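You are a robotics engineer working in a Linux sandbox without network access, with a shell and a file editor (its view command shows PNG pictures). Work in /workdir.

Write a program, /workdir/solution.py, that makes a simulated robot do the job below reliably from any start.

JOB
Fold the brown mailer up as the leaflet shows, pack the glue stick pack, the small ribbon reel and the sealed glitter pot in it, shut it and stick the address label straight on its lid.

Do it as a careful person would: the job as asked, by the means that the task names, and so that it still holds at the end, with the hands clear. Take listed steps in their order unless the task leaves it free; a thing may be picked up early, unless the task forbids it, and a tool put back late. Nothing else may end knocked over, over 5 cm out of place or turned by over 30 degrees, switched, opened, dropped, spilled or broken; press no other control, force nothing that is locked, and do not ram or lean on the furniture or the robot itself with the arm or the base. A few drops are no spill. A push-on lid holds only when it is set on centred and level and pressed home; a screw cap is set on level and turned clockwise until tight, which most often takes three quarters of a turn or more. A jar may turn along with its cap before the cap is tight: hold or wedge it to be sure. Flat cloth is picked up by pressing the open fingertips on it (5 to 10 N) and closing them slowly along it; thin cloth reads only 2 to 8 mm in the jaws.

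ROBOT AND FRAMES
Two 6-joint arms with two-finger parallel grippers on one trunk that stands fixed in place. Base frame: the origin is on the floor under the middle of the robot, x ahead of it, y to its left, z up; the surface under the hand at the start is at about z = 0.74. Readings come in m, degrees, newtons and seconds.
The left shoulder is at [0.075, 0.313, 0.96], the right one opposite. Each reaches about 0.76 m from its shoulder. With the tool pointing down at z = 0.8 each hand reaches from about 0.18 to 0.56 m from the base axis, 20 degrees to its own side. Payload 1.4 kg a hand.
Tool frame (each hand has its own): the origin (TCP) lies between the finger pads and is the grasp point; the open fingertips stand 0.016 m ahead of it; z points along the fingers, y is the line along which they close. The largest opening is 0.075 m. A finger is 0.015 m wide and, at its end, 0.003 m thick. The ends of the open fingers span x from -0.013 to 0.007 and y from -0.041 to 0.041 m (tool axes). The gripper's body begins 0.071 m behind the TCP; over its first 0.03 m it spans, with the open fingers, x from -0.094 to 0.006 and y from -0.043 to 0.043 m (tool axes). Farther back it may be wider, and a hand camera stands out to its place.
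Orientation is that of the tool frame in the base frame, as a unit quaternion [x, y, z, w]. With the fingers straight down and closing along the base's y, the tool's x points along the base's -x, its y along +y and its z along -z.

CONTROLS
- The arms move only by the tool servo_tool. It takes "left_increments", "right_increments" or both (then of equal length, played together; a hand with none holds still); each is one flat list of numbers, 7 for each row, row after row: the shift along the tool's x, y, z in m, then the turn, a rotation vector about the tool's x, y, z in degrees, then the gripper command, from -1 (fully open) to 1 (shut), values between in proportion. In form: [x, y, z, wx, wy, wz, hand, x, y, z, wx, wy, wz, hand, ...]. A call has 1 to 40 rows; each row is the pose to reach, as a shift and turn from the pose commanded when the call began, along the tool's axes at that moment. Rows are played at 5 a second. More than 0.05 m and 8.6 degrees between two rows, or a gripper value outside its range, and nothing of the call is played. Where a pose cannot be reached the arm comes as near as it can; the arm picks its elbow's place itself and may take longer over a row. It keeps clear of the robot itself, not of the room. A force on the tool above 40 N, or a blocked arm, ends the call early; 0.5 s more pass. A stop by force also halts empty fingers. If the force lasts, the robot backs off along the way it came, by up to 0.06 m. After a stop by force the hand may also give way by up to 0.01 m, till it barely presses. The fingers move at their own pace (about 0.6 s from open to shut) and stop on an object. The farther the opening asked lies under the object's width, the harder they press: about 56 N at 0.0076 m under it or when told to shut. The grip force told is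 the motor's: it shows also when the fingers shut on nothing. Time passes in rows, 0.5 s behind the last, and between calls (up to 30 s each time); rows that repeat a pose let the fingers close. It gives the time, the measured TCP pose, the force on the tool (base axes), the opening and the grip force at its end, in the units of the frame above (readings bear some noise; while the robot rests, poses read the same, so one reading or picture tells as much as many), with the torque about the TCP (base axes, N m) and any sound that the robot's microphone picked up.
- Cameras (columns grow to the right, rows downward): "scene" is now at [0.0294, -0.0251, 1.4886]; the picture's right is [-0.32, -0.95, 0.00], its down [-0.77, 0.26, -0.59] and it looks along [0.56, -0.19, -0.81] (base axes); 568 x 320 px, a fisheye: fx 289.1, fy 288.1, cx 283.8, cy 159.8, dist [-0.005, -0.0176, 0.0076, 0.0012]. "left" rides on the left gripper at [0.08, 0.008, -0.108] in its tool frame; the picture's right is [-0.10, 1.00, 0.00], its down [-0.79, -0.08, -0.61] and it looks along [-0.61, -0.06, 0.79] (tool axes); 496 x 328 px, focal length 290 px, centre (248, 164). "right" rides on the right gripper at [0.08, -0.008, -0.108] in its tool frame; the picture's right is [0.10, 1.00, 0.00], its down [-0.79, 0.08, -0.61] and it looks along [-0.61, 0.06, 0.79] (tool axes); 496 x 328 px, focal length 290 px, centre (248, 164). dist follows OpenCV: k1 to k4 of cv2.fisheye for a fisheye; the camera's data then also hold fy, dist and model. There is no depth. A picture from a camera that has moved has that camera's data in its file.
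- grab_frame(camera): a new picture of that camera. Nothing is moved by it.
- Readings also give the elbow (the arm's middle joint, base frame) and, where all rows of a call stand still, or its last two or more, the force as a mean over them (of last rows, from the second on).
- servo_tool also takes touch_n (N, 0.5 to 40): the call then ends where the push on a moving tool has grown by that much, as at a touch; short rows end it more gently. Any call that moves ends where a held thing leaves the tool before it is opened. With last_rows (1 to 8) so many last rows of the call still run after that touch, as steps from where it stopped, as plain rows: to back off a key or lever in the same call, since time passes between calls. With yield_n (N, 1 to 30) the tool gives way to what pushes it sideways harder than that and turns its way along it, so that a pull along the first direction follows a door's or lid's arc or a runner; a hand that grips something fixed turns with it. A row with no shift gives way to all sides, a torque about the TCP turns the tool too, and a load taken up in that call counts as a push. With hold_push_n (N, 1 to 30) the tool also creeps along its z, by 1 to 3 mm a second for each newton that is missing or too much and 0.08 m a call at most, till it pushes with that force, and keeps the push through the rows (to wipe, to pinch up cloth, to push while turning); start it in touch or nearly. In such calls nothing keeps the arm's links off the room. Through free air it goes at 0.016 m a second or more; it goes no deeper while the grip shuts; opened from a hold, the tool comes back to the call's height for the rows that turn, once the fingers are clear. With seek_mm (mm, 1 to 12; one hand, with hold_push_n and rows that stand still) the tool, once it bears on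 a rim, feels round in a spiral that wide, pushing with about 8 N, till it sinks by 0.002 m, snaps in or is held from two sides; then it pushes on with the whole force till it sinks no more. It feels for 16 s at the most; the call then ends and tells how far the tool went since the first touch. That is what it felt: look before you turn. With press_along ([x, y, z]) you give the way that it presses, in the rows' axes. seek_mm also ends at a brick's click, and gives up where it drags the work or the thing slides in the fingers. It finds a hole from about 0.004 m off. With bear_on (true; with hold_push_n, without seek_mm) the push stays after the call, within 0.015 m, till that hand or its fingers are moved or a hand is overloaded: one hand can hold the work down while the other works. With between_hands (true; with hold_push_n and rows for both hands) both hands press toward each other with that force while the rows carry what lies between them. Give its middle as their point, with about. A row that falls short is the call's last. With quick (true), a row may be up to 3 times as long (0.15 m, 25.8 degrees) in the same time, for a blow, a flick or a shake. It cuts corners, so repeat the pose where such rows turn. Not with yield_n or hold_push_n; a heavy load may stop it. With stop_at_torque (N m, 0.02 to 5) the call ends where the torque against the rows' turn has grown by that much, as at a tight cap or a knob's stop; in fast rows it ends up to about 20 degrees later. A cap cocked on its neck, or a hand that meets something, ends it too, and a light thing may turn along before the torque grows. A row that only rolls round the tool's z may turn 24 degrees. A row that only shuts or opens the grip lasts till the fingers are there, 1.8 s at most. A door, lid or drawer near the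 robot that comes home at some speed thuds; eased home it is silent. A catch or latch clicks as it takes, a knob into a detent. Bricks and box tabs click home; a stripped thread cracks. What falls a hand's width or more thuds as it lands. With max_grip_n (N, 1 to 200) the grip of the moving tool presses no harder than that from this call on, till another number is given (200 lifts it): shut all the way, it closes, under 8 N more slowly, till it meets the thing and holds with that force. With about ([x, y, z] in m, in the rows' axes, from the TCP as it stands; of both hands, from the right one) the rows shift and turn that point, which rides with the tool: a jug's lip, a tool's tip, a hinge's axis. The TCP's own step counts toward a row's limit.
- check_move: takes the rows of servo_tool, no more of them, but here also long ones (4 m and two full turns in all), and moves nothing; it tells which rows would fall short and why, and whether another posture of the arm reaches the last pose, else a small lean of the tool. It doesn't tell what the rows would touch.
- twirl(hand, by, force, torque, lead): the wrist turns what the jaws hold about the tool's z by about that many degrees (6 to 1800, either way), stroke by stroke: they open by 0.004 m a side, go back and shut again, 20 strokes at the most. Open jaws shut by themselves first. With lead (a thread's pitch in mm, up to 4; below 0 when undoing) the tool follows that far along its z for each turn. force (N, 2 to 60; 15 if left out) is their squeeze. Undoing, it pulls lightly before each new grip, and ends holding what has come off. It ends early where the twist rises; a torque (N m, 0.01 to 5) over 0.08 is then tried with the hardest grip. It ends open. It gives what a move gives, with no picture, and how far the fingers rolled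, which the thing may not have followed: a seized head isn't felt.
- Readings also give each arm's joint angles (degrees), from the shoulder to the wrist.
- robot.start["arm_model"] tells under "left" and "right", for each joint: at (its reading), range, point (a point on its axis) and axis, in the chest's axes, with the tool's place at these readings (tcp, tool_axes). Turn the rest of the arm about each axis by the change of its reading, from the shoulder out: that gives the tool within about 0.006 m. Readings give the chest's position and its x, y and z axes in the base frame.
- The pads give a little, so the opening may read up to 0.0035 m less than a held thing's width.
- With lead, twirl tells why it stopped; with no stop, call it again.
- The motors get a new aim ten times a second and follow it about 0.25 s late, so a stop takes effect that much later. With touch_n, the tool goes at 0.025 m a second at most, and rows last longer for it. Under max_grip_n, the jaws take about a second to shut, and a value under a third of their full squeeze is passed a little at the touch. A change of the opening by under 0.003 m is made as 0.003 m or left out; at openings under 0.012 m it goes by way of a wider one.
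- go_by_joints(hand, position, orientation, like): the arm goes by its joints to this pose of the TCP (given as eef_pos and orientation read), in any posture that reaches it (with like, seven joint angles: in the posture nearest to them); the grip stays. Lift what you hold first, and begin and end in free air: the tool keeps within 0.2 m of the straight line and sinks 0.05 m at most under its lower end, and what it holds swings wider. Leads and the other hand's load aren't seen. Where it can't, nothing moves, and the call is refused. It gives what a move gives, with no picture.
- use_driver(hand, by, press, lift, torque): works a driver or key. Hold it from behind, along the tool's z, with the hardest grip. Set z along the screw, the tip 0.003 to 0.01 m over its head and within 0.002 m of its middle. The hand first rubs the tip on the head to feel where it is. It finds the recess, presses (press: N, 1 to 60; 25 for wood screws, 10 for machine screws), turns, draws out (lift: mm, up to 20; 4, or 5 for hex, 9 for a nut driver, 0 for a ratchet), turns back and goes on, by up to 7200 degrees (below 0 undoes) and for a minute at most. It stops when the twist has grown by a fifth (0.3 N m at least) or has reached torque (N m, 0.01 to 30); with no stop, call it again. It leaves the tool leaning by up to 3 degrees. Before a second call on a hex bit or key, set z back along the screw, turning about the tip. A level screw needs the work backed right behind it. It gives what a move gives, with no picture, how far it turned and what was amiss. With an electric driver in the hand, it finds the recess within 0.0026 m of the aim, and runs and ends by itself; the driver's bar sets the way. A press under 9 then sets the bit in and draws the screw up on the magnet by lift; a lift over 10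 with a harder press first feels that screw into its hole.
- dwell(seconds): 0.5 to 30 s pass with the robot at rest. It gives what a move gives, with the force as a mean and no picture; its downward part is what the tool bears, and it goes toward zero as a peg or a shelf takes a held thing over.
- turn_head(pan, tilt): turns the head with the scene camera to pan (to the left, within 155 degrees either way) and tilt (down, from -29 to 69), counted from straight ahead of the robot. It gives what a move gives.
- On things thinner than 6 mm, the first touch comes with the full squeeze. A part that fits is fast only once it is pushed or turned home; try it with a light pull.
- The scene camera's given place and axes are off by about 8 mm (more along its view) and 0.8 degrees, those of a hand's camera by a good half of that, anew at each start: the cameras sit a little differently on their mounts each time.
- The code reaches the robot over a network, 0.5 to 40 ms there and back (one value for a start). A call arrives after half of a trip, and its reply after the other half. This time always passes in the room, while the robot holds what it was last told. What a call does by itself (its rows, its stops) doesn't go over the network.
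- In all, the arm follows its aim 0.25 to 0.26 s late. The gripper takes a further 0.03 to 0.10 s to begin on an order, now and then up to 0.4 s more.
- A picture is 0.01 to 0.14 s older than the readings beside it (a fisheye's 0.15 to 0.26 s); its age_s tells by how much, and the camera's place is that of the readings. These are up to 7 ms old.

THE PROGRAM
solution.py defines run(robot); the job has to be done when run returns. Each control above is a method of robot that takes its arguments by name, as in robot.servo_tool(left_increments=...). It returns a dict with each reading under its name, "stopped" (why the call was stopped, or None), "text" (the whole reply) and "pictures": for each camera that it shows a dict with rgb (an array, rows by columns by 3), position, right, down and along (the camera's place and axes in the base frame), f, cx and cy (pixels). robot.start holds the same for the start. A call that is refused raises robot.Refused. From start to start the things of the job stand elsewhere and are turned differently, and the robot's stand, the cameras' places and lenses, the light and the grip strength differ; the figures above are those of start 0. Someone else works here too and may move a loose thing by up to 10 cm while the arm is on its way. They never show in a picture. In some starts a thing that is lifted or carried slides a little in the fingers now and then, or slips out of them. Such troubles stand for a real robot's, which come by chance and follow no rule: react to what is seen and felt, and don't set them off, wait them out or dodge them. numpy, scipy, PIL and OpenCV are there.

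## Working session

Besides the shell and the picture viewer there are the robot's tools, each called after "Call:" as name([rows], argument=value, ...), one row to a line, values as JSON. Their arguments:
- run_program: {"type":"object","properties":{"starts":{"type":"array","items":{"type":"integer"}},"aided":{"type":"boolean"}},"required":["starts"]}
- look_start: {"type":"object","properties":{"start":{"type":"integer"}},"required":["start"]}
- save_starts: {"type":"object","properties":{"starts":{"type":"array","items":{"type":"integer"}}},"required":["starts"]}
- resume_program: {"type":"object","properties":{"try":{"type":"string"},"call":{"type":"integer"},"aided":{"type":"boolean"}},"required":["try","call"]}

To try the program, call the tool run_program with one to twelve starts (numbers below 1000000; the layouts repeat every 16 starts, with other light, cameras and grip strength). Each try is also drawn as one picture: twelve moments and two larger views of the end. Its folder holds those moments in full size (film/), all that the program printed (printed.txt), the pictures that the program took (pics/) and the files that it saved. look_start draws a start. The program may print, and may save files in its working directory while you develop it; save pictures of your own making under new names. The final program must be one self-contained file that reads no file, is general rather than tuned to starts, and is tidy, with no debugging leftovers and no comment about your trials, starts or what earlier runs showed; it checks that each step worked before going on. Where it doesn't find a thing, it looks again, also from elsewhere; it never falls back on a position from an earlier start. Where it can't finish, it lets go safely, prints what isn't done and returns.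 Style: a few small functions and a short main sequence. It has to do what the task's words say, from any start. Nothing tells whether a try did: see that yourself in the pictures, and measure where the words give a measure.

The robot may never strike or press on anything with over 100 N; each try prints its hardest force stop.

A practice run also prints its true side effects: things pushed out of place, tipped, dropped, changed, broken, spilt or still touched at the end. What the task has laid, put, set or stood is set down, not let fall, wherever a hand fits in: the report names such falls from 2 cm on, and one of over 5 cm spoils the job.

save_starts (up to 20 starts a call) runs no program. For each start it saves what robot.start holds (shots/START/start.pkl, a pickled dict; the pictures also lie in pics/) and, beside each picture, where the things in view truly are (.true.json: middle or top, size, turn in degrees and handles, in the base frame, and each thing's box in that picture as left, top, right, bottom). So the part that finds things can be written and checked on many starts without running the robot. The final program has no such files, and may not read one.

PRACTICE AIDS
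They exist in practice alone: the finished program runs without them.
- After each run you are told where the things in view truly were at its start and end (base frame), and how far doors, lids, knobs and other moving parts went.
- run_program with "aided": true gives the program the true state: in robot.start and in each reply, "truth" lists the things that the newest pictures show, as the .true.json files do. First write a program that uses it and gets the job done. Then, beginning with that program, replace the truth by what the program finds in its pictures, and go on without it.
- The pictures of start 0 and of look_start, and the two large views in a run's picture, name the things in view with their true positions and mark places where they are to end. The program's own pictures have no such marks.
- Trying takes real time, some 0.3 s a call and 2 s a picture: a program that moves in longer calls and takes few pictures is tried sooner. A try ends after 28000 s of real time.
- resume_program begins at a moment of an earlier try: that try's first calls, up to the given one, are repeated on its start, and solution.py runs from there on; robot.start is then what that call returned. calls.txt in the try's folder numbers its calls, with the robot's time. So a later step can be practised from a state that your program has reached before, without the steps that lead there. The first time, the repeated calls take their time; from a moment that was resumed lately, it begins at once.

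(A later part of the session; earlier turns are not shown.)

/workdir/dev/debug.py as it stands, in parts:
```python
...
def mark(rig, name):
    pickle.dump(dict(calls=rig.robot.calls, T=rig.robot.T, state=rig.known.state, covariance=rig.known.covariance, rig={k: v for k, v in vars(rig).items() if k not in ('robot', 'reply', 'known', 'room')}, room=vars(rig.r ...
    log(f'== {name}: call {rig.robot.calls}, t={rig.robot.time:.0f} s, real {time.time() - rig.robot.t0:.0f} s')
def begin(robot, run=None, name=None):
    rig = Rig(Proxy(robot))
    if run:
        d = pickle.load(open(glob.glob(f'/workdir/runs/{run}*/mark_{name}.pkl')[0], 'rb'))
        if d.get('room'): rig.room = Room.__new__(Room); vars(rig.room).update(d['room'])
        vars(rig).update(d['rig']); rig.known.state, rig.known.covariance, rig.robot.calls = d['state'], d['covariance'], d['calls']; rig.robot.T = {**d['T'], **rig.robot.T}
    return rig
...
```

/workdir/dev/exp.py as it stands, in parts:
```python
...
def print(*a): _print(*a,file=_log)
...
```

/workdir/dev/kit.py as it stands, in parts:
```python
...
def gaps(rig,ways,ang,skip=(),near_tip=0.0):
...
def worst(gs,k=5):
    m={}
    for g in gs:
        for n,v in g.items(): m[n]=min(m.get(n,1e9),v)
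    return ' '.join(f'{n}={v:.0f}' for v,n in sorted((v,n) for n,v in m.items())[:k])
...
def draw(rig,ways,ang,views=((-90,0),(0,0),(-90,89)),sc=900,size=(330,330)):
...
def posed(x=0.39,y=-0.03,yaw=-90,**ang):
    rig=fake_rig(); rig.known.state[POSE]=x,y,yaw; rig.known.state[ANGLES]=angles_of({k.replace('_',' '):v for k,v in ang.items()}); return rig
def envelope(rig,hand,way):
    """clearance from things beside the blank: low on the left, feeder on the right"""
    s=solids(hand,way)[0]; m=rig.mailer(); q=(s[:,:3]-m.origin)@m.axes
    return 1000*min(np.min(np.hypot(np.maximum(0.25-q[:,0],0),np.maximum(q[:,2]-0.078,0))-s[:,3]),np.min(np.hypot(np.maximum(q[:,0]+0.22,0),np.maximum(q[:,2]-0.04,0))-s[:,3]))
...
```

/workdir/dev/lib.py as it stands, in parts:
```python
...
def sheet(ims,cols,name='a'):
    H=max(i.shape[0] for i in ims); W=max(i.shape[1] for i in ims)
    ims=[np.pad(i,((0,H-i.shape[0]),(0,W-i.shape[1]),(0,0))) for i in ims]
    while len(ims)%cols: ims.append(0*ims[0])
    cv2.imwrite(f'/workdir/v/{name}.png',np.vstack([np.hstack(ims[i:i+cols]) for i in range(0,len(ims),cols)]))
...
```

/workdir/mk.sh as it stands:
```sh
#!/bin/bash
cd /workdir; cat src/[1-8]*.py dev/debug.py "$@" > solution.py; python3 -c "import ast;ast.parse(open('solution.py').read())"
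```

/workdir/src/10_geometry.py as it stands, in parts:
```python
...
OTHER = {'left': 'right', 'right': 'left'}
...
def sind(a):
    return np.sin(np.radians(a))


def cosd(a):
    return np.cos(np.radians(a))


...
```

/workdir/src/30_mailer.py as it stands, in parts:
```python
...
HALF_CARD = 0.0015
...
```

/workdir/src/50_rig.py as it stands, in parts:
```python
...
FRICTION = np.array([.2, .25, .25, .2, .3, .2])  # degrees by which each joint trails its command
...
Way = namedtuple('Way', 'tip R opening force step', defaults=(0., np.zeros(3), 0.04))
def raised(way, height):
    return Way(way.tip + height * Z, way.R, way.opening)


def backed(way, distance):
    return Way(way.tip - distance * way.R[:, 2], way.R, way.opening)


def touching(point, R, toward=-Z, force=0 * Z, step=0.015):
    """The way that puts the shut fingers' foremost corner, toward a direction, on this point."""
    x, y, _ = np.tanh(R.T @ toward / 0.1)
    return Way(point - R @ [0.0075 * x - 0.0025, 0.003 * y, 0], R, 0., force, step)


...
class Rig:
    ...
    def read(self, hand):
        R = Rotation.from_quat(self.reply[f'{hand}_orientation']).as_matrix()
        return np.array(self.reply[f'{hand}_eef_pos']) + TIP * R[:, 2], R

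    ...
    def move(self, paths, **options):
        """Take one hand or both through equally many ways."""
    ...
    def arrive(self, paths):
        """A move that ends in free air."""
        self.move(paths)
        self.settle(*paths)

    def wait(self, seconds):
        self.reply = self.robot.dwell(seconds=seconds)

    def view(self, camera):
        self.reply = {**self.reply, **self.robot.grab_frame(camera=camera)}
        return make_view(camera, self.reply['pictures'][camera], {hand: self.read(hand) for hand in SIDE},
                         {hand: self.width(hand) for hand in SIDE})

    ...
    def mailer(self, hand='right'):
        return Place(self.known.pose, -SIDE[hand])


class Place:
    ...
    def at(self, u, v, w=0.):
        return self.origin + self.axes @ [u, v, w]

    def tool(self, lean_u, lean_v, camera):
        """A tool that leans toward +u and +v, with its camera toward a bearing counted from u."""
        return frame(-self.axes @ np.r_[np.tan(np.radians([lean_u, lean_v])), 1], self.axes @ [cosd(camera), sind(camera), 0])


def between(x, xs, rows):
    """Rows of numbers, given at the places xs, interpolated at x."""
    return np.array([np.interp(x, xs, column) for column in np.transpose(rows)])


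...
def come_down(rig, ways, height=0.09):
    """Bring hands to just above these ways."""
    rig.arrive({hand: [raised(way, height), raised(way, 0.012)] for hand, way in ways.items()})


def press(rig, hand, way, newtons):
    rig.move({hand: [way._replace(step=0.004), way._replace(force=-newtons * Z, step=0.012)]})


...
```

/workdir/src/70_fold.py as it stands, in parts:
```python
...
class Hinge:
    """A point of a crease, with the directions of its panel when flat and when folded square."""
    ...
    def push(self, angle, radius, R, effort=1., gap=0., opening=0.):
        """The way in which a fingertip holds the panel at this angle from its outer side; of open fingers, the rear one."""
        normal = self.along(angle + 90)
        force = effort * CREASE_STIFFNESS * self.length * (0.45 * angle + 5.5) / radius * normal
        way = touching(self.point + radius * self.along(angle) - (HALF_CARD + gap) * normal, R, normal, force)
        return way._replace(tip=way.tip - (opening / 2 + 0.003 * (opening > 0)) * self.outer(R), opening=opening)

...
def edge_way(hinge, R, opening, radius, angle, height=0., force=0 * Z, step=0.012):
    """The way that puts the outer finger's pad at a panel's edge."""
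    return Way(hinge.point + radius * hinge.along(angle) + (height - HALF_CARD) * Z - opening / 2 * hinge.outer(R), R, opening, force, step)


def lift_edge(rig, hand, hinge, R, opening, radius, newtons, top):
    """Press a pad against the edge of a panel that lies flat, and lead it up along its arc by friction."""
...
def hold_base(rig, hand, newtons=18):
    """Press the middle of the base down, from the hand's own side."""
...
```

View /workdir/runs/040_start9/film.png

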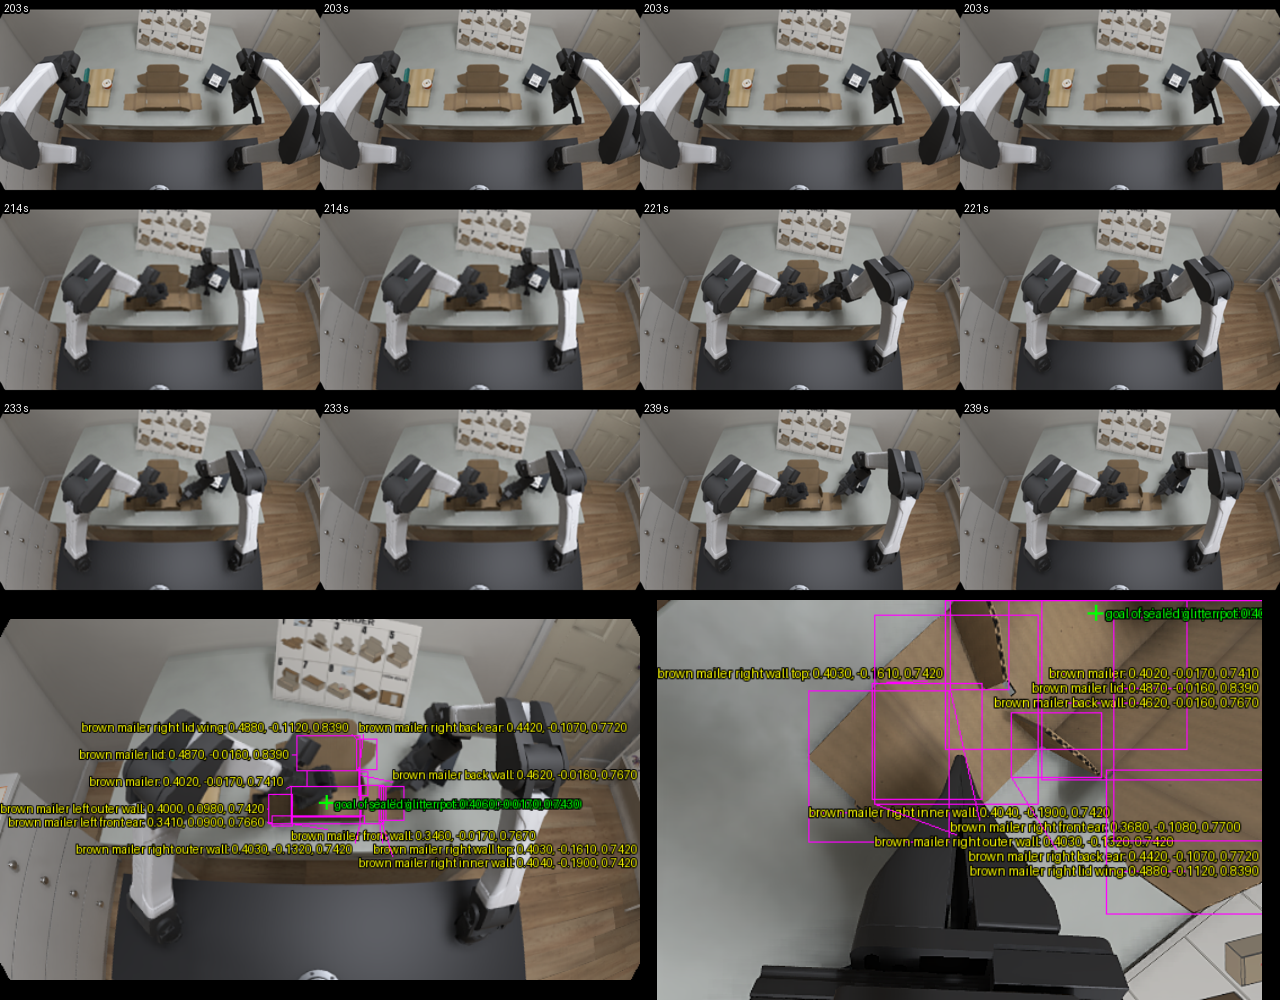

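```bash
cd /workdir && cat runs/040_start9/log.txt | cut -c1-220; cat runs/040_start9/printed.txt | tail -30; ls v | head -50
```

```text
83 arrive: l(-13 3 19) e(3 0 1) F(0 0 0) w0 | (401 -16 741) -89 t0 back=81 front=86 LfrontE=-10
84 press: l(-20 0 1) e(-4 -3 -5) F(-3 -4 21) w0 | (401 -16 741) -89 t0 back=81 front=86 LfrontE=-10
85 arrive: r(119 73 10) e(-3 -5 0) F(-1 -4 1) w0 | (401 -16 741) -89 t0 back=81 front=86 LfrontE=-10
0 86 test: r(122 61 11) e(-0 0 -3) F(-0 -2 1) w0 | (401 -16 741) -89 t0 back=81 front=86 LfrontE=-10 RbackE=3
20 87 test: r(119 59 11) e(-4 12 -3) F(-1 6 -1) w0 | (401 -16 741) -89 t0 back=82 front=86 LfrontE=-10 RbackE=8
40 88 test: r(111 47 15) e(-7 12 -1) F(1 1 1) w0 | (401 -16 741) -89 t0 back=89 front=86 LfrontE=-10 RbackE=22
60 89 test: r(109 38 19) e(-0 11 2) F(0 4 -2) w0 | (401 -16 741) -89 t0 back=89 front=86 RbackE=43 RfrontE=-10
80 90 test: r(96 26 19) e(-1 6 0) F(2 3 -1) w0 | (401 -16 741) -89 t0 back=89 front=86 RbackE=78 RfrontE=-10
95 91 test: r(86 24 19) e(-2 4 1) F(1 3 -1) w0 | (401 -17 741) -89 t0 back=85 front=86 RbackE=98 RfrontE=-10
110 92 test: r(77 25 20) e(-2 4 2) F(1 2 -1) w0 | (401 -17 741) -89 t0 back=81 front=86 RbackE=115 RfrontE=-10
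120 93 test: r(69 27 21) e(-4 4 3) F(0 -1 -0) w0 | (401 -17 741) -89 t0 back=76 front=86 LfrontE=-10 RbackE=128 RfrontE=-10
130 94 test: r(64 32 22) e(-3 6 5) F(1 -2 2) w0 | (401 -17 741) -89 t0 back=74 front=86 LfrontE=-10 RbackE=138 RfrontE=-10
140 95 test: r(60 36 19) e(-2 7 3) F(0 -2 1) w0 | (401 -17 741) -89 t0 back=70 front=86 LfrontE=-10 RbackE=148 RfrontE=-10
120 97 test: r(71 28 20) e(-2 5 2) F(-1 -0 -1) w0 | (401 -17 741) -89 t0 back=70 front=86 LfrontE=-10 RbackE=127 RfrontE=-10
100 98 test: r(84 22 19) e(-1 2 1) F(0 -1 0) w0 | (401 -17 741) -89 t0 back=70 front=86 LfrontE=-10 RbackE=104 RfrontE=-10
85 99 test: r(96 23 19) e(1 3 0) F(-1 -2 1) w0 | (401 -17 741) -89 t0 back=70 front=86 LfrontE=-10 RbackE=86 RfrontE=-10
100 arrive: r(147 7 73) e(-1 3 -2) F(-1 -0 0) w0 | (401 -17 741) -89 t0 back=70 front=86 LfrontE=-10 RbackE=74 RfrontE=-10
101 arrive: r(116 -90 12) e(-1 -2 2) F(2 -0 2) w0 | (402 -17 741) -89 t0 back=70 front=86 LfrontE=-10 RfrontE=-10
0 102 test: r(122 -66 13) e(1 -2 1) F(-0 -3 -0) w0 | (402 -17 741) -89 t0 back=70 front=87 LfrontE=-10 RbackE=74 RfrontE=13
20 103 test: r(121 -54 15) e(2 -2 -0) F(0 -3 0) w0 | (402 -17 741) -89 t0 back=70 front=89 LfrontE=-10 RbackE=74 RfrontE=22
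40 104 test: r(114 -43 17) e(2 -3 0) F(2 -2 -2) w0 | (402 -17 741) -89 t0 back=70 front=89 LfrontE=-10 RbackE=74 RfrontE=36
60 105 test: r(108 -24 16) e(1 -2 1) F(1 -3 1) w0 | (402 -17 741) -89 t0 back=70 front=89 LfrontE=-10 RbackE=74 RfrontE=58
80 106 test: r(97 -19 15) e(-1 -4 1) F(0 -1 0) w0 | (402 -17 741) -89 t0 back=70 front=89 LfrontE=-10 RbackE=74 RfrontE=80
95 107 test: r(87 -17 16) e(-1 -2 2) F(-1 2 -1) w0 | (402 -17 741) -89 t0 back=70 front=88 LfrontE=-10 RbackE=74 RfrontE=96
110 108 test: r(78 -19 17) e(-1 -2 3) F(1 -1 1) w0 | (402 -17 741) -89 t0 back=70 front=83 LfrontE=-10 RbackE=74 RfrontE=110
120 109 test: r(70 -20 16) e(-1 -2 2) F(2 -2 1) w0 | (402 -17 741) -89 t0 back=70 front=82 LfrontE=-10 RbackE=74 RfrontE=121
130 110 test: r(63 -22 17) e(-1 -3 3) F(1 -3 2) w0 | (402 -17 741) -89 t0 back=70 front=81 LfrontE=-10 RbackE=74 RfrontE=131
140 111 test: r(59 -31 14) e(-1 -8 0) F(1 -1 -0) w0 | (402 -17 741) -89 t0 back=70 front=81 LfrontE=-10 RbackE=74 RfrontE=146
120 112 test: r(69 -18 14) e(-2 -0 0) F(-0 3 -1) w0 | (402 -17 741) -89 t0 back=70 front=81 LfrontE=-10 RbackE=74 RfrontE=122
100 113 test: r(85 -14 13) e(0 1 -1) F(0 2 -1) w0 | (402 -17 741) -89 t0 back=70 front=81 LfrontE=-10 RbackE=74 RfrontE=101
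85 114 test: r(96 -15 13) e(1 -0 -1) F(-1 3 -0) w0 | (402 -17 741) -89 t0 back=70 front=81 LfrontE=-10 RbackE=74 RfrontE=86
115 arrive: r(151 -13 75) e(5 1 -1) F(0 -0 -1) w0 | (402 -17 741) -89 t0 back=70 front=81 LfrontE=-10 RbackE=74 RfrontE=73
a.png
m0.png
m1.png
```

```bash
cd /workdir && cat dev/e13.py; cat runs/016*/log.txt | cut -c1-200 | head -50; cat dev/lib.py
```

```text
def run(robot):
    b=Bot(robot)
    robot.turn_head(pan=0,tilt=62); b.shot()
    o,B=b.box(); U,V=B[:,0],B[:,1]
    P=lambda u,v,w: o+B@[u,v,w]
    RH=frame(-Z-0.7*U,-V)
    b.play({'right':[(tip(P(0.03,0.0,0.10),RH),RH,1)],'left':[(tip(P(-0.17,0,0.1),frame(-Z,-V)),frame(-Z,-V),-1)]},tag='a')
    b.move('right',tip(P(0.03,0.0,0.01),RH),quiet=True)
    b.move('right',*loaded('right',tip(P(0.03,0.0,0.003),RH),RH,-28*Z),tag='press',step=0.01)
    h='left'
    for tilt,N in ((6,8),(6,12),(0,10),(12,10)):
        o,B=b.box(); U,V=B[:,0],B[:,1]
        Rr=turn(V,-tilt)@frame(-Z,-V)
        f=-Rr[:,1] if Rr[:,1]@U>0 else Rr[:,1]
        at=lambda q: tip(q,Rr)-0.0375*f
        b.move(h,at(P(-0.208,0.025,0.03)),Rr,quiet=True)
        b.move(h,at(P(-0.208,0.025,0.01)),Rr,quiet=True)
        b.move(h,at(P(-0.208,0.025,-0.006)),quiet=True,step=0.005)
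        z=(b.pose(h)[0]+0.016*Rr[:,2]+0.0375*f)[2]-0.74; print('z',z)
        b.move(h,at(P(-0.208,0.025,z)),quiet=True)
        b.move(h,at(P(-0.192,0.025,z-0.001)),quiet=True,step=0.003)
        b.move(h,*loaded(h,at(P(-0.197,0.025,z)),Rr,N*U-1*Z),tag='push',step=0.01)
        for a in (10,20,30,40,50,60,75,90):
            def e(a): return cosd(a)*U-sind(a)*Z
            q=P(-0.1415,0.025,z)-0.0065*e(a*.5)-0.049*e(a)
            d=e(a*0.8)
            b.move(h,*loaded(h,at(q),Rr,N*d+0.5*Z),tag=f'a{a}',step=0.01)
            if a>10 and b.T['brown mailer left inner wall']['now']<1: break
        b.move(h,at(P(-0.22,0.025,0.09)),Rr,tag='off')
        if b.T['brown mailer left wall top']['now']>4: break
    b.shot(h)
    b.wait(10); b.wait(20)
[a] r: (29 1 102) e(-1 1 2) F(-0 -1 1) l: (-172 -1 100) e(-2 -1 0) F(-1 -2 -0) | (380 -17 741) -87.0 t0 
[press] r: (35 -7 -1) e(-56 38 75) F(-0 -1 29) | (380 -17 741) -87.0 t0 
z -0.0008321676984293092
[push] l: (-156 27 3) e(-35 -6 -7) F(-7 -1 2) | (380 -17 741) -87.0 t0 
[a10] l: (-156 27 8) e(-36 -6 -12) F(-6 -0 -1) | (380 -17 741) -87.0 t0 Louter=2
[a20] l: (-155 27 16) e(-36 -5 -11) F(-6 -0 -1) | (380 -17 741) -87.0 t0 Linner=3 Louter=3 Ltop=3
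[a30] l: (-154 27 22) e(-35 -4 -10) F(-7 0 -1) | (380 -17 741) -87.0 t0 Linner=6 Louter=3 Ltop=6
[a40] l: (-152 26 27) e(-35 -3 -9) F(-6 1 0) | (380 -17 741) -87.0 t0 Linner=10 Louter=3 Ltop=10
[a50] l: (-149 26 33) e(-34 -2 -7) F(-7 0 1) | (380 -17 741) -87.0 t0 Linner=13 Louter=4 Ltop=13
[a60] l: (-147 26 36) e(-34 -1 -6) F(-7 -0 2) | (380 -17 741) -87.0 t0 Linner=15 Louter=4 Ltop=16
[a75] l: (-114 22 45) e(-6 -3 1) F(-1 -1 1) | (380 -17 741) -87.0 t0 Linner=-1 Ltop=4
[off] l: (-182 26 91) e(1 1 -3) F(1 0 -0) | (380 -17 741) -87.0 t0 Linner=-1 Ltop=4
z -0.0008321676984293092
[push] l: (-154 26 4) e(-53 -9 -13) F(-11 -0 0) | (380 -17 741) -87.0 t0 Linner=-1 Ltop=4
[a10] l: (-154 27 10) e(-53 -8 -16) F(-9 0 0) | (380 -17 741) -87.0 t0 Linner=2 Ltop=7
[a20] l: (-153 27 18) e(-51 -7 -12) F(-9 -4 2) | (380 -17 741) -87.0 t0 Linner=7 Ltop=12
[a30] l: (-151 27 23) e(-49 -6 -11) F(-8 1 2) | (380 -17 741) -87.0 t0 Linner=9 Ltop=15
[a40] l: (-148 26 28) e(-46 -4 -8) F(-9 2 2) | (380 -17 741) -87.0 t0 Linner=13 Ltop=19
[a50] l: (-146 26 31) e(-44 -3 -7) F(-9 -1 3) | (380 -17 741) -87.0 t0 Linner=15 Ltop=21
[a60] l: (-142 26 36) e(-40 -1 -3) F(-8 0 3) | (380 -17 741) -87.0 t0 Linner=21 Ltop=23
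[a75] l: (-134 26 42) e(-33 1 4) F(-7 -1 5) | (380 -17 741) -87.0 t0 Linner=32 Ltop=24
[a90] l: (-133 26 41) e(-31 4 8) F(-5 3 4) | (380 -17 741) -87.0 t0 Linner=35 Ltop=24
[off] l: (-182 28 92) e(1 3 -2) F(1 2 -1) | (380 -17 741) -87.0 t0 Linner=13 Ltop=8
[dwell] | (380 -17 741) -87.0 t0 Linner=13 Ltop=8
[dwell] | (380 -17 741) -87.0 t0 Linner=13 Ltop=8
import glob,pickle,time,sys
for f in sorted(glob.glob('/workdir/src/[1-8]*.py')): exec(open(f).read())
np.set_printoptions(precision=2,suppress=True,linewidth=220)
def read_pose(r,h):
    R=Rotation.from_quat(r[h+'_orientation']).as_matrix(); return np.array(r[h+'_eef_pos'])+TIP*R[:,2],R
def view_of(s):
    r=s['read']; return make_view(s['cam'],s['pic'],{h:read_pose(r,h) for h in SIDE},{h:r[h+'_grip_width'] for h in SIDE})
def overlay(state,view,sc=1,gamma=0.7):
    im=np.clip(255*(view.picture['rgb'][...,::-1]/255.)**gamma,0,255).astype(np.uint8)
    im=cv2.resize(im,None,fx=sc,fy=sc,interpolation=cv2.INTER_CUBIC)
    px=visible_edges(state,view).pixels; f=support(state,view)
    for p,k in zip(px,f): cv2.circle(im,tuple(int(round((v+.5)*sc-.5)) for v in p),1,(0,255,0) if k>0.4 else (0,0,255),-1)
    return im
def sheet(ims,cols,name='a'):
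    H=max(i.shape[0] for i in ims); W=max(i.shape[1] for i in ims)
    ims=[np.pad(i,((0,H-i.shape[0]),(0,W-i.shape[1]),(0,0))) for i in ims]
    while len(ims)%cols: ims.append(0*ims[0])
    cv2.imwrite(f'/workdir/v/{name}.png',np.vstack([np.hstack(ims[i:i+cols]) for i in range(0,len(ims),cols)]))
def load_view(f):
    d=pickle.load(open(f,'rb')); return make_view(d['name'],d['picture'],d['poses'],d['openings']),d
def fake_rig(state=None):
    r=Rig.__new__(Rig); r.known=Estimate()
    if state is not None: r.known.state=state.copy()
    return r
```

```bash
cd /workdir && cat > dev/side.py <<'EOF'
def side_point(mailer, outer, rolled, radius, off=HALF_CARD, v=-0.022):
    """A point of the inner wall, this far from its crease and off its outer face, and the wall's direction."""
    along = lambda angle: cosd(angle) * mailer.u + sind(angle) * Z
    point = mailer.at(0.0885, v, HALF_CARD) + 0.053 * along(outer) + 0.0065 * along(outer + rolled / 2)
    return point + radius * along(outer + rolled) - off * along(outer + rolled + 90)


def raising_ways(mailer):
    grip = lambda outer, rolled, opening, step=0.012: Way(
        side_point(mailer, outer, rolled, 0.034, -opening / 2 * (opening > 0)), mailer.tool(90 - outer - rolled, -5, 270), opening, step=step)
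    return grip


def rolling_way(mailer, outer, rolled, lean, opening=None):
    R = mailer.tool(lean, -22, 270)
    across = cosd(lean) * mailer.u - sind(lean) * Z
    inner = side_point(mailer, outer, rolled, 0.035, v=-0.008) + 0.003 * across * (outer + rolled + lean < 180)
    if opening is None:
        opening = (mailer.at(0.09, 0) - inner) @ mailer.u / cosd(lean)
    force = -2.5 * min(1, rolled / 40) * mailer.u - 2.5 * sind(rolled) * (rolled > 45) * Z
    return Way(inner + opening / 2 * across - 0.002 * R[:, 2], R, opening, force, 0.012)
ROLL = [(50, 8, 40, 0.), (65, 20, 45, 0.), (78, 32, 48, 0.015), (86, 50, 48, 0.04), (90, 70, 38), (90, 90, 27), (90, 120, 14), (90, 150, 3), (90, 170, 0)]
EOF
cat > dev/k3.py <<'EOF'
exec(open('/workdir/dev/kit.py').read()); exec(open('/workdir/dev/side.py').read())
ims=[]
for hand,x,y in (('right',0.38,-0.16),('left',0.41,-0.14),('right',0.41,0.02),('left',0.38,0.02)):
    rig=posed(x,y,back=80,front=84,lid=1); m=rig.mailer(hand); o=rig.mailer(OTHER[hand])
    hold=touching(o.at(0.02,-0.01,0.003),o.tool(35,-15,-10),force=-20*Z)
    base={'back':80,'front':84,'lid':1,'back ear':90,'front ear':90,f'{OTHER[hand]} outer':90,f'{OTHER[hand]} top':90,f'{OTHER[hand]} inner':90}
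    grip=raising_ways(m); gs=[]
    skip=[(hand[0],f'{hand} {n}') for n in ('outer','top','inner')]
    for st in ((0,60,0.03),(0,60,0),(30,45,0),(60,25,0),(90,5,0)):
        ang={**base,f'{hand} outer':st[0],f'{hand} top':st[1]/2,f'{hand} inner':st[1]/2}; w=grip(*st)
        g=gaps(rig,{hand:w,OTHER[hand]:hold},ang,skip); g['env']=envelope(rig,hand,w); gs.append(g)
    print(hand,x,y,'raise',worst(gs,7)); gs=[]
    for st in ROLL:
        ang={**base,f'{hand} outer':st[0],f'{hand} top':st[1]/2,f'{hand} inner':st[1]/2}; w=rolling_way(m,*st)
        g=gaps(rig,{hand:w,OTHER[hand]:hold},ang,skip); g['env']=envelope(rig,hand,w); gs.append(g)
        if y==0.02 and hand=='right': print('   ',st,round(w.opening*1000),worst([g],4)); ims+=draw(rig,{hand:w,OTHER[hand]:hold},ang,views=((180,0),) if 0 else ((-90,0),))
    print(hand,x,y,'roll',worst(gs,7))
sheet(ims,5)
EOF
python3 dev/k3.py
```

```text
right 0.38 -0.16 raise l:front=5 env=13 r:flap=15 l:Linner=18 l:Ltop=19 l:Louter=23 l:LfrontE=23
right 0.38 -0.16 roll r:RfrontE=3 r:RbackE=5 l:front=5 l:Linner=18 l:Ltop=19 hands=22 l:Louter=23
left 0.41 -0.14 raise l:joint=4 r:front=5 l:flap=15 r:Rinner=18 r:Rtop=19 r:Router=23 r:RfrontE=23
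left 0.41 -0.14 roll l:LfrontE=3 l:LbackE=5 r:front=5 r:Rinner=18 r:Rtop=19 hands=22 r:Router=23
right 0.41 0.02 raise l:front=5 env=13 r:flap=15 l:Linner=18 l:Ltop=19 l:Louter=23 l:LfrontE=23
    (50, 8, 40, 0.0) 0 l:front=5 l:Linner=18 l:Ltop=19 l:Louter=23
    (65, 20, 45, 0.0) 0 l:front=5 l:Linner=18 l:Ltop=19 l:Louter=23
    (78, 32, 48, 0.015) 15 l:front=5 l:Linner=18 l:Ltop=19 l:Louter=23
    (86, 50, 48, 0.04) 40 l:front=5 r:RfrontE=13 l:Linner=18 l:Ltop=19
    (90, 70, 38) 48 r:RfrontE=4 l:front=5 r:RbackE=13 l:Linner=18
    (90, 90, 27) 46 r:RfrontE=4 l:front=5 r:RbackE=12 l:Linner=18
    (90, 120, 14) 39 r:RfrontE=4 l:front=5 r:RbackE=10 l:Linner=18
    (90, 150, 3) 27 r:RfrontE=3 l:front=5 r:RbackE=7 l:Linner=18
    (90, 170, 0) 16 r:RfrontE=3 r:RbackE=5 l:front=5 l:Linner=18
right 0.41 0.02 roll r:RfrontE=3 r:RbackE=5 l:front=5 l:Linner=18 l:Ltop=19 hands=20 l:Louter=23
left 0.38 0.02 raise r:front=5 l:flap=15 r:Rinner=18 r:Rtop=19 r:Router=23 r:RfrontE=23 r:table=26
left 0.38 0.02 roll l:LfrontE=3 l:LbackE=5 r:front=5 hands=18 r:Rinner=18 r:Rtop=19 r:Router=23
```

```bash
cd /workdir && cat > dev/r9.py <<'EOF'
def ear(rig, hand, wall, top=150):
    mailer, ear = rig.mailer(hand), f'{hand} {wall} ear'
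    hinge, now = Hinge(rig, ear, 0.063 if wall == 'back' else -0.063), -5
    tools = ((35, 0, 260), (30, -33, 207)) if wall == 'back' else ((25, -7, 250), (32, 12, 205))
    way = lambda angle, effort=1, **options: hinge.push(angle, 0.036, mailer.tool(*between(angle, (0, 140), tools)), 0.65 * effort, **options)
    first = way(now, effort=0, gap=0.018)
    rig.arrive({hand: [backed(first, 0.1), backed(first, 0.04), first]})
    rig.move({hand: [way(a, effort=min(1, (a + 10) / 25)) for a in np.linspace(now, top, 12)]})
    rig.wait(10)
    rig.move({hand: [way(a, effort=(a - 85) / 65) for a in (135, 120, 100, 85)]})
    w = way(80, effort=0, gap=0.015); rig.arrive({hand: [w, backed(w, 0.07)]})

def test(robot):
    rig = begin(robot, '037', 'front')
    hand = 'right'
    hold = hold_base(rig, OTHER[hand])
    ear(rig, hand, 'back'); ear(rig, hand, 'front')
    mark(rig, 'ears')
    mailer = rig.mailer(hand)
    # push the front wall in to test the friction band
    hinge = Hinge(rig, 'front', 0.06)
    way = lambda angle, **o: hinge.push(angle, 0.042, mailer.tool(15, -25, 200), **o)
    rig.arrive({hand: [raised(way(60, effort=0), 0.06), way(60, effort=0)]})
    rig.move({hand: [way(92, effort=0.4)]})
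    rig.arrive({hand: [way(60, effort=0), raised(way(60, effort=0), 0.08)]})
    mark(rig, 'pushed')
    hinge, R = Hinge(rig, f'{hand} top', -0.022), mailer.tool(6, -5, 270)
    come_down(rig, {hand: edge_way(hinge, R, 0.03, 0.0675, 0)})
    lift_edge(rig, hand, hinge, R, 0.03, 0.0555, 10, 60)
    mark(rig, 'lifted')
    grip = raising_ways(mailer)
    rig.move({hand: [grip(0, 55, 0.03)]})
    rig.move({hand: [grip(0, 55, o) for o in (0.02, 0.01, 0.004, 0, 0, 0)]})
    for st in (20, 48), (45, 35), (70, 20), (92, 5):
        rig.move({hand: [grip(*st, 0)]})
    rig.wait(8)
    rig.move({hand: [grip(70, 5, 0), grip(55, 5, 0)]})
    w = grip(55, 5, 0)._replace(opening=0.03)
    rig.arrive({hand: [w, w, w, backed(w, 0.04)]})
    mark(rig, 'raised')
    rig.view('scene'); rig.view(hand)
EOF
./mk.sh dev/side.py dev/r9.py
```

```text
(no output)
```

Call:
resume_program(try="037_start9", call=82, aided=true)

```text
start 9: the program ran to its end; ended at 283 s after 29 calls; force stops 0; side effects: order box is still touched; picture: runs/041_start9/film.png
truly, at the start (base frame, m): brown mailer middle [0.428, 0.02, 0.741], turned -122.0 degrees; glue stick pack middle [0.567, 0.437, 0.757], turned -169.0 degrees; brown mailer inside top [0.431, 0.018, 0.743], turned -122.0 degrees; small ribbon reel middle [0.495, 0.286, 0.764], turned 36.0 degrees; sealed glitter pot middle [0.448, 0.405, 0.765], turned 146.0 degrees; address label middle [0.488, -0.289, 0.815], turned -122.0 degrees; label feeder middle [0.527, -0.314, 0.777], turned -122.0 degrees; brown mailer right inner wall middle [0.336, -0.128, 0.741], turned to -0.0 degrees (shut 90.0, open 0.0); brown mailer right wall top middle [0.351, -0.103, 0.741], turned to -0.0 degrees (shut 90.0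, open 0.0); order parts board middle [0.49, 0.346, 0.746], turned -90.0 degrees; brown mailer right back ear middle [0.436, -0.112, 0.741], turned to 0.0 degrees (shut 90.0, open 0.0); brown mailer right outer wall middle [0.367, -0.078, 0.741], turned to -0.0 degrees (shut 90.0, open 0.0); brown mailer right lid wing middle [0.509, -0.144, 0.741], turned to 0.0 degrees (shut 90.0, open 0.0); brown mailer right front ear middle [0.306, -0.031, 0.741], turned to -0.0 degrees (shut 90.0, open 0.0)
truly, at the end (base frame, m): brown mailer middle [0.403, -0.016, 0.741], turned -89.0 degrees; glue stick pack middle [0.567, 0.437, 0.757], turned -169.0 degrees; brown mailer inside top [0.407, -0.016, 0.743], turned -89.0 degrees; small ribbon reel middle [0.495, 0.286, 0.764], turned 36.0 degrees; sealed glitter pot middle [0.448, 0.405, 0.765], turned 146.0 degrees; address label middle [0.483, -0.293, 0.815], turned -119.0 degrees; brown mailer front wall middle [0.35, -0.016, 0.768], turned to 86.0 degrees (shut 90.0, open 0.0); brown mailer back wall middle [0.464, -0.015, 0.766], turned to 68.0 degrees (shut 90.0, open 0.0); brown mailer left outer wall middle [0.402, 0.099, 0.742], turned to 0.5 degrees (shut 90.0, open 0.0); brown mailer left front ear middle [0.345, 0.09, 0.766], turned to -9.9 degrees (shut 90.0, open 0.0); brown mailer left back ear middle [0.463, 0.092, 0.765], turned to -1.1 degrees (shut 90.0, open 0.0); brown mailer right front ear middle [0.373, -0.1, 0.768], turned to 93.9 degrees (shut 90.0, open 0.0); brown mailer right back ear middle [0.444, -0.098, 0.773], turned to 96.2 degrees (shut 90.0, open 0.0); brown mailer left wall top middle [0.401, 0.129, 0.742], turned to -0.0 degrees (shut 90.0, open 0.0); brown mailer lid middle [0.492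, -0.015, 0.837], turned to 0.8 degrees (shut 90.0, open 0.0); brown mailer right inner wall middle [0.405, -0.189, 0.749], turned to 11.4 degrees (shut 90.0, open 0.0)
truly, parts that move: brown mailer right inner wall turns from 90 (shut) to 0 (open) degrees: -0 at the start, -0 to 32.5 on the way, 11.4 at the end; brown mailer right wall top turns from 90 (shut) to 0 (open) degrees: -0 at the start, -0.1 to 14.4 on the way, 1.7 at the end; brown mailer right back ear turns from 90 (shut) to 0 (open) degrees: 0 at the start, -1.2 to 161.2 on the way, 96.2 at the end; brown mailer right outer wall turns from 90 (shut) to 0 (open) degrees: -0 at the start, -0.1 to 0.8 on the way, 0.8 at the end; brown mailer right lid wing turns from 90 (shut) to 0 (open) degrees: 0 at the start, 0 to 0.3 on the way, 0.2 at the end; brown mailer right front ear turns from 90 (shut) to 0 (open) degrees: -0 at the start, -10 to 157.5 on the way, 93.9 at the end; brown mailer left inner wall turns from 90 (shut) to 0 (open) degrees: -0 at the start, -0 to -0 on the way, -0 at the end; brown mailer left front ear turns from 90 (shut) to 0 (open) degrees: -10 at the start, -10 to -9.9 on the way, -9.9 at the end
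```

```bash
cd /workdir; cat $(ls -d runs/* | tail -1)/log.txt | cut -c1-240
```

```text
83 arrive: l(-13 3 19) e(3 0 1) F(0 0 0) w0 | (401 -16 741) -89 t0 back=81 front=86 LfrontE=-10
84 press: l(-20 -1 1) e(-4 -4 -5) F(-3 -3 22) w0 | (401 -16 741) -89 t0 back=81 front=86 LfrontE=-10
85 arrive: r(114 75 9) e(-4 -6 -0) F(-0 -0 0) w0 | (401 -16 741) -89 t0 back=81 front=86 LfrontE=-10
86 ear: r(47 41 23) e(-3 12 7) F(1 -1 1) w0 | (401 -16 741) -89 t0 back=68 front=86 LfrontE=-10 RbackE=161
87 wait 10 | (402 -17 741) -89 t0 back=68 front=86 LfrontE=-10 RbackE=161
88 ear: r(95 23 18) e(0 3 1) F(0 -2 1) w0 | (402 -17 741) -89 t0 back=68 front=86 LfrontE=-10 RbackE=97 RfrontE=-10
89 arrive: r(148 11 77) e(-1 6 4) F(0 2 -2) w0 | (402 -17 741) -89 t0 back=68 front=86 LfrontE=-10 RbackE=96
90 arrive: r(121 -91 7) e(2 -6 -3) F(1 0 0) w0 | (402 -17 741) -89 t0 back=68 front=86 LfrontE=-10 RbackE=96 RfrontE=-10
91 ear: r(53 -37 12) e(-4 -8 -0) F(1 1 -1) w0 | (402 -17 741) -89 t0 back=68 front=81 LfrontE=-10 RbackE=96 RfrontE=157
92 wait 10 | (402 -17 741) -89 t0 back=68 front=81 LfrontE=-10 RbackE=96 RfrontE=158
93 ear: r(94 -14 12) e(-1 1 -1) F(-1 -2 -1) w0 | (402 -17 741) -89 t0 back=68 front=81 LfrontE=-10 RbackE=96 RfrontE=94
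94 arrive: r(146 -14 74) e(-0 0 0) F(1 -1 -1) w0 | (402 -17 741) -89 t0 back=68 front=81 LfrontE=-10 RbackE=96 RfrontE=94
== ears: call 94, t=249 s, real 97 s
95 arrive: r(51 -79 35) e(-1 2 -1) F(1 1 1) w0 | (402 -17 741) -89 t0 back=68 front=81 LfrontE=-10 RbackE=96 RfrontE=94
96 test: r(53 -55 45) e(2 3 2) F(-1 -3 -0) w0 | (402 -17 741) -89 t0 back=68 front=93 LfrontE=-10 RbackE=96 RfrontE=94
97 arrive: r(50 -82 117) e(-1 -2 1) F(-0 -0 -2) w0 | (402 -17 741) -89 t0 back=68 front=86 LfrontE=-10 RbackE=96 RfrontE=94
== pushed: call 97, t=255 s, real 112 s
98 arrive: r(198 -22 16) e(4 -0 2) F(1 -1 1) w30 | (402 -17 741) -89 t0 back=68 front=86 LfrontE=-10 RbackE=96 RfrontE=94
99 lift_edge: r(194 -22 1) e(-0 0 5) F(2 -3 5) w30 | (402 -17 741) -89 t0 back=68 front=86 LfrontE=-10 RbackE=96 RfrontE=94
100 lift_edge: r(166 -22 39) e(11 0 -10) F(8 1 5) w31 | (402 -17 741) -89 t0 back=68 front=86 LfrontE=-10 RbackE=96 RfrontE=94 Rinner=32 Rtop=14
== lifted: call 100, t=263 s, real 134 s
101 test: r(178 -21 34) e(24 1 -7) F(6 -1 2) w31 | (402 -17 741) -89 t0 back=68 front=86 LfrontE=-10 RbackE=96 RfrontE=94 Rinner=23 Rtop=6
102 test: r(172 -23 29) e(5 -1 -3) F(0 -1 0) w0 | (403 -16 741) -89 t0 back=68 front=86 LfrontE=-10 RbackE=96 RfrontE=94 Rinner=11 Rtop=2
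103 test: r(154 -19 54) e(-2 3 -1) F(-0 -2 0) w0 | (403 -16 741) -89 t0 back=68 front=86 LfrontE=-10 RbackE=96 RfrontE=94 Rinner=11 Rtop=2
104 test: r(133 -18 80) e(-2 4 1) F(-1 2 -1) w0 | (403 -16 741) -89 t0 back=68 front=86 LfrontE=-10 RbackE=96 RfrontE=94 Rinner=11 Rtop=2
105 test: r(107 -19 92) e(-1 3 0) F(2 -1 -1) w0 | (403 -16 741) -89 t0 back=68 front=86 LfrontE=-10 RbackE=96 RfrontE=94 Rtop=2
106 test: r(82 -19 95) e(-0 3 -0) F(2 -3 0) w0 | (403 -16 741) -89 t0 back=68 front=86 LfrontE=-10 RbackE=96 RfrontE=94
107 wait 8 | (403 -16 741) -89 t0 back=68 front=86 LfrontE=-10 RbackE=96 RfrontE=94
108 test: r(140 -19 80) e(0 3 0) F(-0 1 1) w0 | (403 -16 741) -89 t0 back=68 front=86 LfrontE=-10 RbackE=96 RfrontE=94 Rinner=11 Rtop=2
109 arrive: r(159 -22 114) e(-0 3 -0) F(-0 0 -1) w30 | (403 -16 741) -89 t0 back=68 front=86 LfrontE=-10 RbackE=96 RfrontE=94 Rinner=11
== raised: call 109, t=283 s, real 173 s
```

```bash
cd /workdir
cat > dev/r10.py <<'EOF'
def test(robot):
    rig = begin(robot, '041', 'lifted')
    hand = 'right'; mailer = rig.mailer(hand)
    hinge, R = Hinge(rig, f'{hand} top', -0.022), mailer.tool(6, -5, 270)
    floor = 0.001
    ways = [edge_way(hinge, R, 0.03, 0.0555, a, floor, part * (2 * hinge.along(a + 90) - 10 * hinge.along(a))) for a, part in ((45, .7), (30, .4), (18, 0))]
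    rig.move({hand: [*ways, edge_way(hinge, R, 0.03, 0.068, 14), edge_way(hinge, R, 0.03, 0.066, 0, 0.002, step=0.005)]})

    def under(angle, lean, depth, opening=0.03):
        R, across = mailer.tool(lean, -5, 270), cosd(lean) * mailer.u - sind(lean) * Z
        return Way(side_point(mailer, 0, angle, 0.049) + depth * R[:, 2] - opening / 2 * across, R, opening, -3 * across, 0.008)
    for st in (15, 6, 0.011), (25, 12, 0.013), (40, 22, 0.016), (58, 32, 0.02):
        rig.move({hand: [under(*st)]})
    rig.move({hand: [under(58, 32, 0.02, o) for o in (0.02, 0.01, 0.004, 0, 0, 0)]})

    def grip(outer, rolled, newtons):
        return Way(side_point(mailer, outer, rolled, 0.029, 0), mailer.tool(90 - outer - rolled, -5, 270), 0, newtons * (cosd(outer) * Z - sind(outer) * mailer.u), 0.012)
    for st in (20, 48, 2), (45, 35, 2.5), (70, 20, 3), (92, 8, 3.5):
        rig.move({hand: [grip(*st)]})
    rig.wait(10)
    rig.move({hand: [grip(70, 8, 1.5), grip(55, 8, 0)]})
    w = grip(55, 8, 0)._replace(opening=0.03)
    rig.arrive({hand: [w, w, w, backed(w, 0.04)]})
    mark(rig, 'raised')
    rig.view('scene'); rig.view(hand)
EOF
./mk.sh dev/side.py dev/r10.py
```

```text
(no output)
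```

Call:
resume_program(try="041_start9", call=100, aided=true)

```text
start 9: the program ran to its end; ended at 272 s after 6 calls; force stops 1, the hardest at 40 N; side effects: none; picture: runs/042_start9/film.png
truly, at the start (base frame, m): brown mailer middle [0.428, 0.02, 0.741], turned -122.0 degrees; glue stick pack middle [0.567, 0.437, 0.757], turned -169.0 degrees; brown mailer inside top [0.431, 0.018, 0.743], turned -122.0 degrees; small ribbon reel middle [0.495, 0.286, 0.764], turned 36.0 degrees; sealed glitter pot middle [0.448, 0.405, 0.765], turned 146.0 degrees; address label middle [0.488, -0.289, 0.815], turned -122.0 degrees; label feeder middle [0.527, -0.314, 0.777], turned -122.0 degrees; brown mailer right inner wall middle [0.336, -0.128, 0.741], turned to -0.0 degrees (shut 90.0, open 0.0); brown mailer right wall top middle [0.351, -0.103, 0.741], turned to -0.0 degrees (shut 90.0, open 0.0); order parts board middle [0.49, 0.346, 0.746], turned -90.0 degrees; brown mailer right back ear middle [0.436, -0.112, 0.741], turned to 0.0 degrees (shut 90.0, open 0.0); brown mailer right outer wall middle [0.367, -0.078, 0.741], turned to -0.0 degrees (shut 90.0, open 0.0); brown mailer right lid wing middle [0.509, -0.144, 0.741], turned to 0.0 degrees (shut 90.0, open 0.0); brown mailer right front ear middle [0.306, -0.031, 0.741], turned to -0.0 degrees (shut 90.0, open 0.0)
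truly, at the end (base frame, m): brown mailer middle [0.402, -0.007, 0.743], turned -91.0 degrees; brown mailer inside top [0.406, -0.007, 0.744], turned -91.0 degrees; small ribbon reel middle [0.495, 0.286, 0.764], turned 36.0 degrees; sealed glitter pot middle [0.448, 0.405, 0.765], turned 146.0 degrees; brown mailer right inner wall middle [0.4, -0.18, 0.751], turned to 14.7 degrees (shut 90.0, open 0.0); brown mailer back wall middle [0.464, -0.008, 0.766], turned to 68.0 degrees (shut 90.0, open 0.0); brown mailer front wall middle [0.349, -0.007, 0.77], turned to 86.0 degrees (shut 90.0, open 0.0); brown mailer right wall top middle [0.4, -0.152, 0.743], turned to 2.1 degrees (shut 90.0, open 0.0); brown mailer right outer wall middle [0.4, -0.122, 0.743], turned to 0.6 degrees (shut 90.0, open 0.0); brown mailer right back ear middle [0.442, -0.09, 0.773], turned to 96.2 degrees (shut 90.0, open 0.0); brown mailer right front ear middle [0.37, -0.09, 0.77], turned to 93.9 degrees (shut 90.0, open 0.0); brown mailer left outer wall middle [0.403, 0.108, 0.743], turned to 1.1 degrees (shut 90.0, open 0.0); brown mailer left back ear middle [0.465, 0.099, 0.764], turned to -1.1 degrees (shut 90.0, open 0.0); brown mailer left front ear middle [0.346, 0.1, 0.769], turned to -9.9 degrees (shut 90.0, open 0.0); brown mailer lid middle [0.493, -0.008, 0.836], turned to 0.7 degrees (shut 90.0, open 0.0); brown mailer left wall top middle [0.403, 0.138, 0.744], turned to -0.0 degrees (shut 90.0, open 0.0)
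truly, parts that move: brown mailer right inner wall turns from 90 (shut) to 0 (open) degrees: -0 at the start, -0 to 32.5 on the way, 14.7 at the end; brown mailer right wall top turns from 90 (shut) to 0 (open) degrees: -0 at the start, -0.4 to 14.4 on the way, 2.1 at the end; brown mailer right back ear turns from 90 (shut) to 0 (open) degrees: 0 at the start, -1.2 to 161.2 on the way, 96.2 at the end; brown mailer right outer wall turns from 90 (shut) to 0 (open) degrees: -0 at the start, -0.1 to 0.6 on the way, 0.6 at the end; brown mailer right lid wing turns from 90 (shut) to 0 (open) degrees: 0 at the start, 0 to 0.3 on the way, 0.3 at the end; brown mailer right front ear turns from 90 (shut) to 0 (open) degrees: -0 at the start, -10 to 157.5 on the way, 93.9 at the end; brown mailer left inner wall turns from 90 (shut) to 0 (open) degrees: -0 at the start, -0 to -0 on the way, -0 at the end; brown mailer left front ear turns from 90 (shut) to 0 (open) degrees: -10 at the start, -10 to -9.9 on the way, -9.9 at the end
```

```bash
cd /workdir; cat $(ls -d runs/* | tail -1)/log.txt | cut -c1-240
```

```text
101 test: r(193 -18 4) e(0 4 1) F(0 -0 -0) w30 | (402 -17 741) -89 t0 back=68 front=86 LfrontE=-10 RbackE=96 RfrontE=94 Rinner=8
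102 test: r(184 -19 5) e(4 2 0) F(6 -1 3) w31 | (402 -17 741) -89 t0 back=68 front=86 LfrontE=-10 RbackE=96 RfrontE=94 Rinner=10
103 test: r(182 -19 12) e(7 2 -1) F(4 -2 1) w31 | (402 -17 741) -89 t0 back=68 front=86 LfrontE=-10 RbackE=96 RfrontE=94 Rinner=14 Rtop=2
104 test: r(178 -20 24) e(12 1 -1) F(5 -2 2) w31 | (402 -17 741) -89 t0 back=68 front=86 LfrontE=-10 RbackE=96 RfrontE=94 Rinner=20 Rtop=5
105 test: r(171 -20 36) e(20 1 -0) F(9 -3 5) w31 | (402 -17 741) -89 t0 back=68 front=86 LfrontE=-10 RbackE=96 RfrontE=94 Rinner=30 Rtop=9
   >> stopped in row 2 (left hand): the force on the tool passed its limit at 40 N (the readings are from after the stop); the commanded pose is now the measured one
   !! a move ended early: stopped in row 2 (left hand): the force on the tool passed its limit at 40 N (the readings are from after the stop); the commanded pose is now the measured one {'right': [52, 52, 52, 52, 52, 52]}
106 test: r(181 -22 34) e(17 -2 5) F(-0 1 -0) w10 | (402 -7 743) -91 t1 back=68 front=86 LfrontE=-10 RbackE=96 RfrontE=94 Rinner=15 Rtop=2
in run
    try: test(robot)
         ~~~~^^^^^^^
  File "solution.py", line 1088, in test
    rig.move({hand: [under(58, 32, 0.02, o) for o in (0.02, 0.01, 0.004, 0, 0, 0)]})
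    ~~~~~~~~^^^^^^^^^^^^^^^^^^^^^^^^^^^^^^^^^^^^^^^^^^^^^^^^^^^^^^^^^^^^^^^^^^^^^^^^
  File "solution.py", line 1016, in _dbg_move
    try: _move(rig, paths, *a, **k)
         ~~~~~^^^^^^^^^^^^^^^^^^^^^
  File "solution.py", line 555, in move
    self.play({hand: rows[hand][first:first + 41] for hand in paths}, options)
    ~~~~~~~~~^^^^^^^^^^^^^^^^^^^^^^^^^^^^^^^^^^^^^^^^^^^^^^^^^^^^^^^^^^^^^^^^^
  File "solution.py", line 571, in play
    raise Trouble(f"a move ended early: {self.reply['stopped'] or 'out of reach'}")
<run_path>.Trouble: a move ended early: stopped in row 2 (left hand): the force on the tool passed its limit at 40 N (the readings are from after the stop); the commanded pose is now the measured one
```

```bash
cd /workdir && cat > dev/r10.py <<'EOF'
def test(robot):
    rig = begin(robot, '041', 'pushed')
    hand = 'right'; mailer = rig.mailer(hand); other = rig.mailer(OTHER[hand])
    press(rig, OTHER[hand], touching(other.at(0.02, 0, 0.003), other.tool(35, -15, -10)), 24)
    hinge, R = Hinge(rig, f'{hand} top', -0.026), mailer.tool(6, -5, 270)
    come_down(rig, {hand: edge_way(hinge, R, 0.03, 0.0675, 0)})
    floor = lift_edge(rig, hand, hinge, R, 0.03, 0.0555, 11, 70)
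    rig.wait(9)
    ways = [edge_way(hinge, R, 0.03, 0.0555, a, floor, part * (2 * hinge.along(a + 90) - 11 * hinge.along(a))) for a, part in ((55, .7), (42, .4), (30, 0))]
    rig.move({hand: [*ways, edge_way(hinge, R, 0.03, 0.068, 25)]})
    mark(rig, 'lifted')

    def under(angle, lean, depth, opening=0.04, gap=0., newtons=3):
        R, across = mailer.tool(lean, -5, 270), cosd(lean) * mailer.u - sind(lean) * Z
        return Way(side_point(mailer, 0, angle, 0.049, v=-0.026) + depth * R[:, 2] + (gap - opening / 2) * across, R, opening, -newtons * across, 0.008)
    rig.move({hand: [under(28, 22, 0.002, gap=0.008, newtons=0), under(28, 22, 0.016, gap=0.007, newtons=0)]})
    for st in (30, 23, 0.018), (44, 28, 0.018), (58, 32, 0.018):
        rig.move({hand: [under(*st)]})
    rig.move({hand: [under(58, 32, 0.018, o) for o in (0.035, 0.03, 0.025, 0.02, 0.015, 0.01, 0.005, 0, 0, 0)]})

    def grip(outer, rolled, newtons):
        return Way(side_point(mailer, outer, rolled, 0.031, 0, -0.026), mailer.tool(90 - outer - rolled, -5, 270), 0, newtons * (cosd(outer) * Z - sind(outer) * mailer.u), 0.012)
    for st in (20, 48, 2), (45, 35, 2.5), (70, 20, 3), (92, 8, 3.5):
        rig.move({hand: [grip(*st)]})
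    rig.wait(10)
    rig.move({hand: [grip(70, 8, 1.5), grip(55, 8, 0)]})
    w = grip(55, 8, 0)._replace(opening=0.03)
    rig.arrive({hand: [w, w, w, backed(w, 0.04)]})
    mark(rig, 'raised')
    rig.view('scene'); rig.view(hand)
EOF
./mk.sh dev/side.py dev/r10.py
```

```text
(no output)
```

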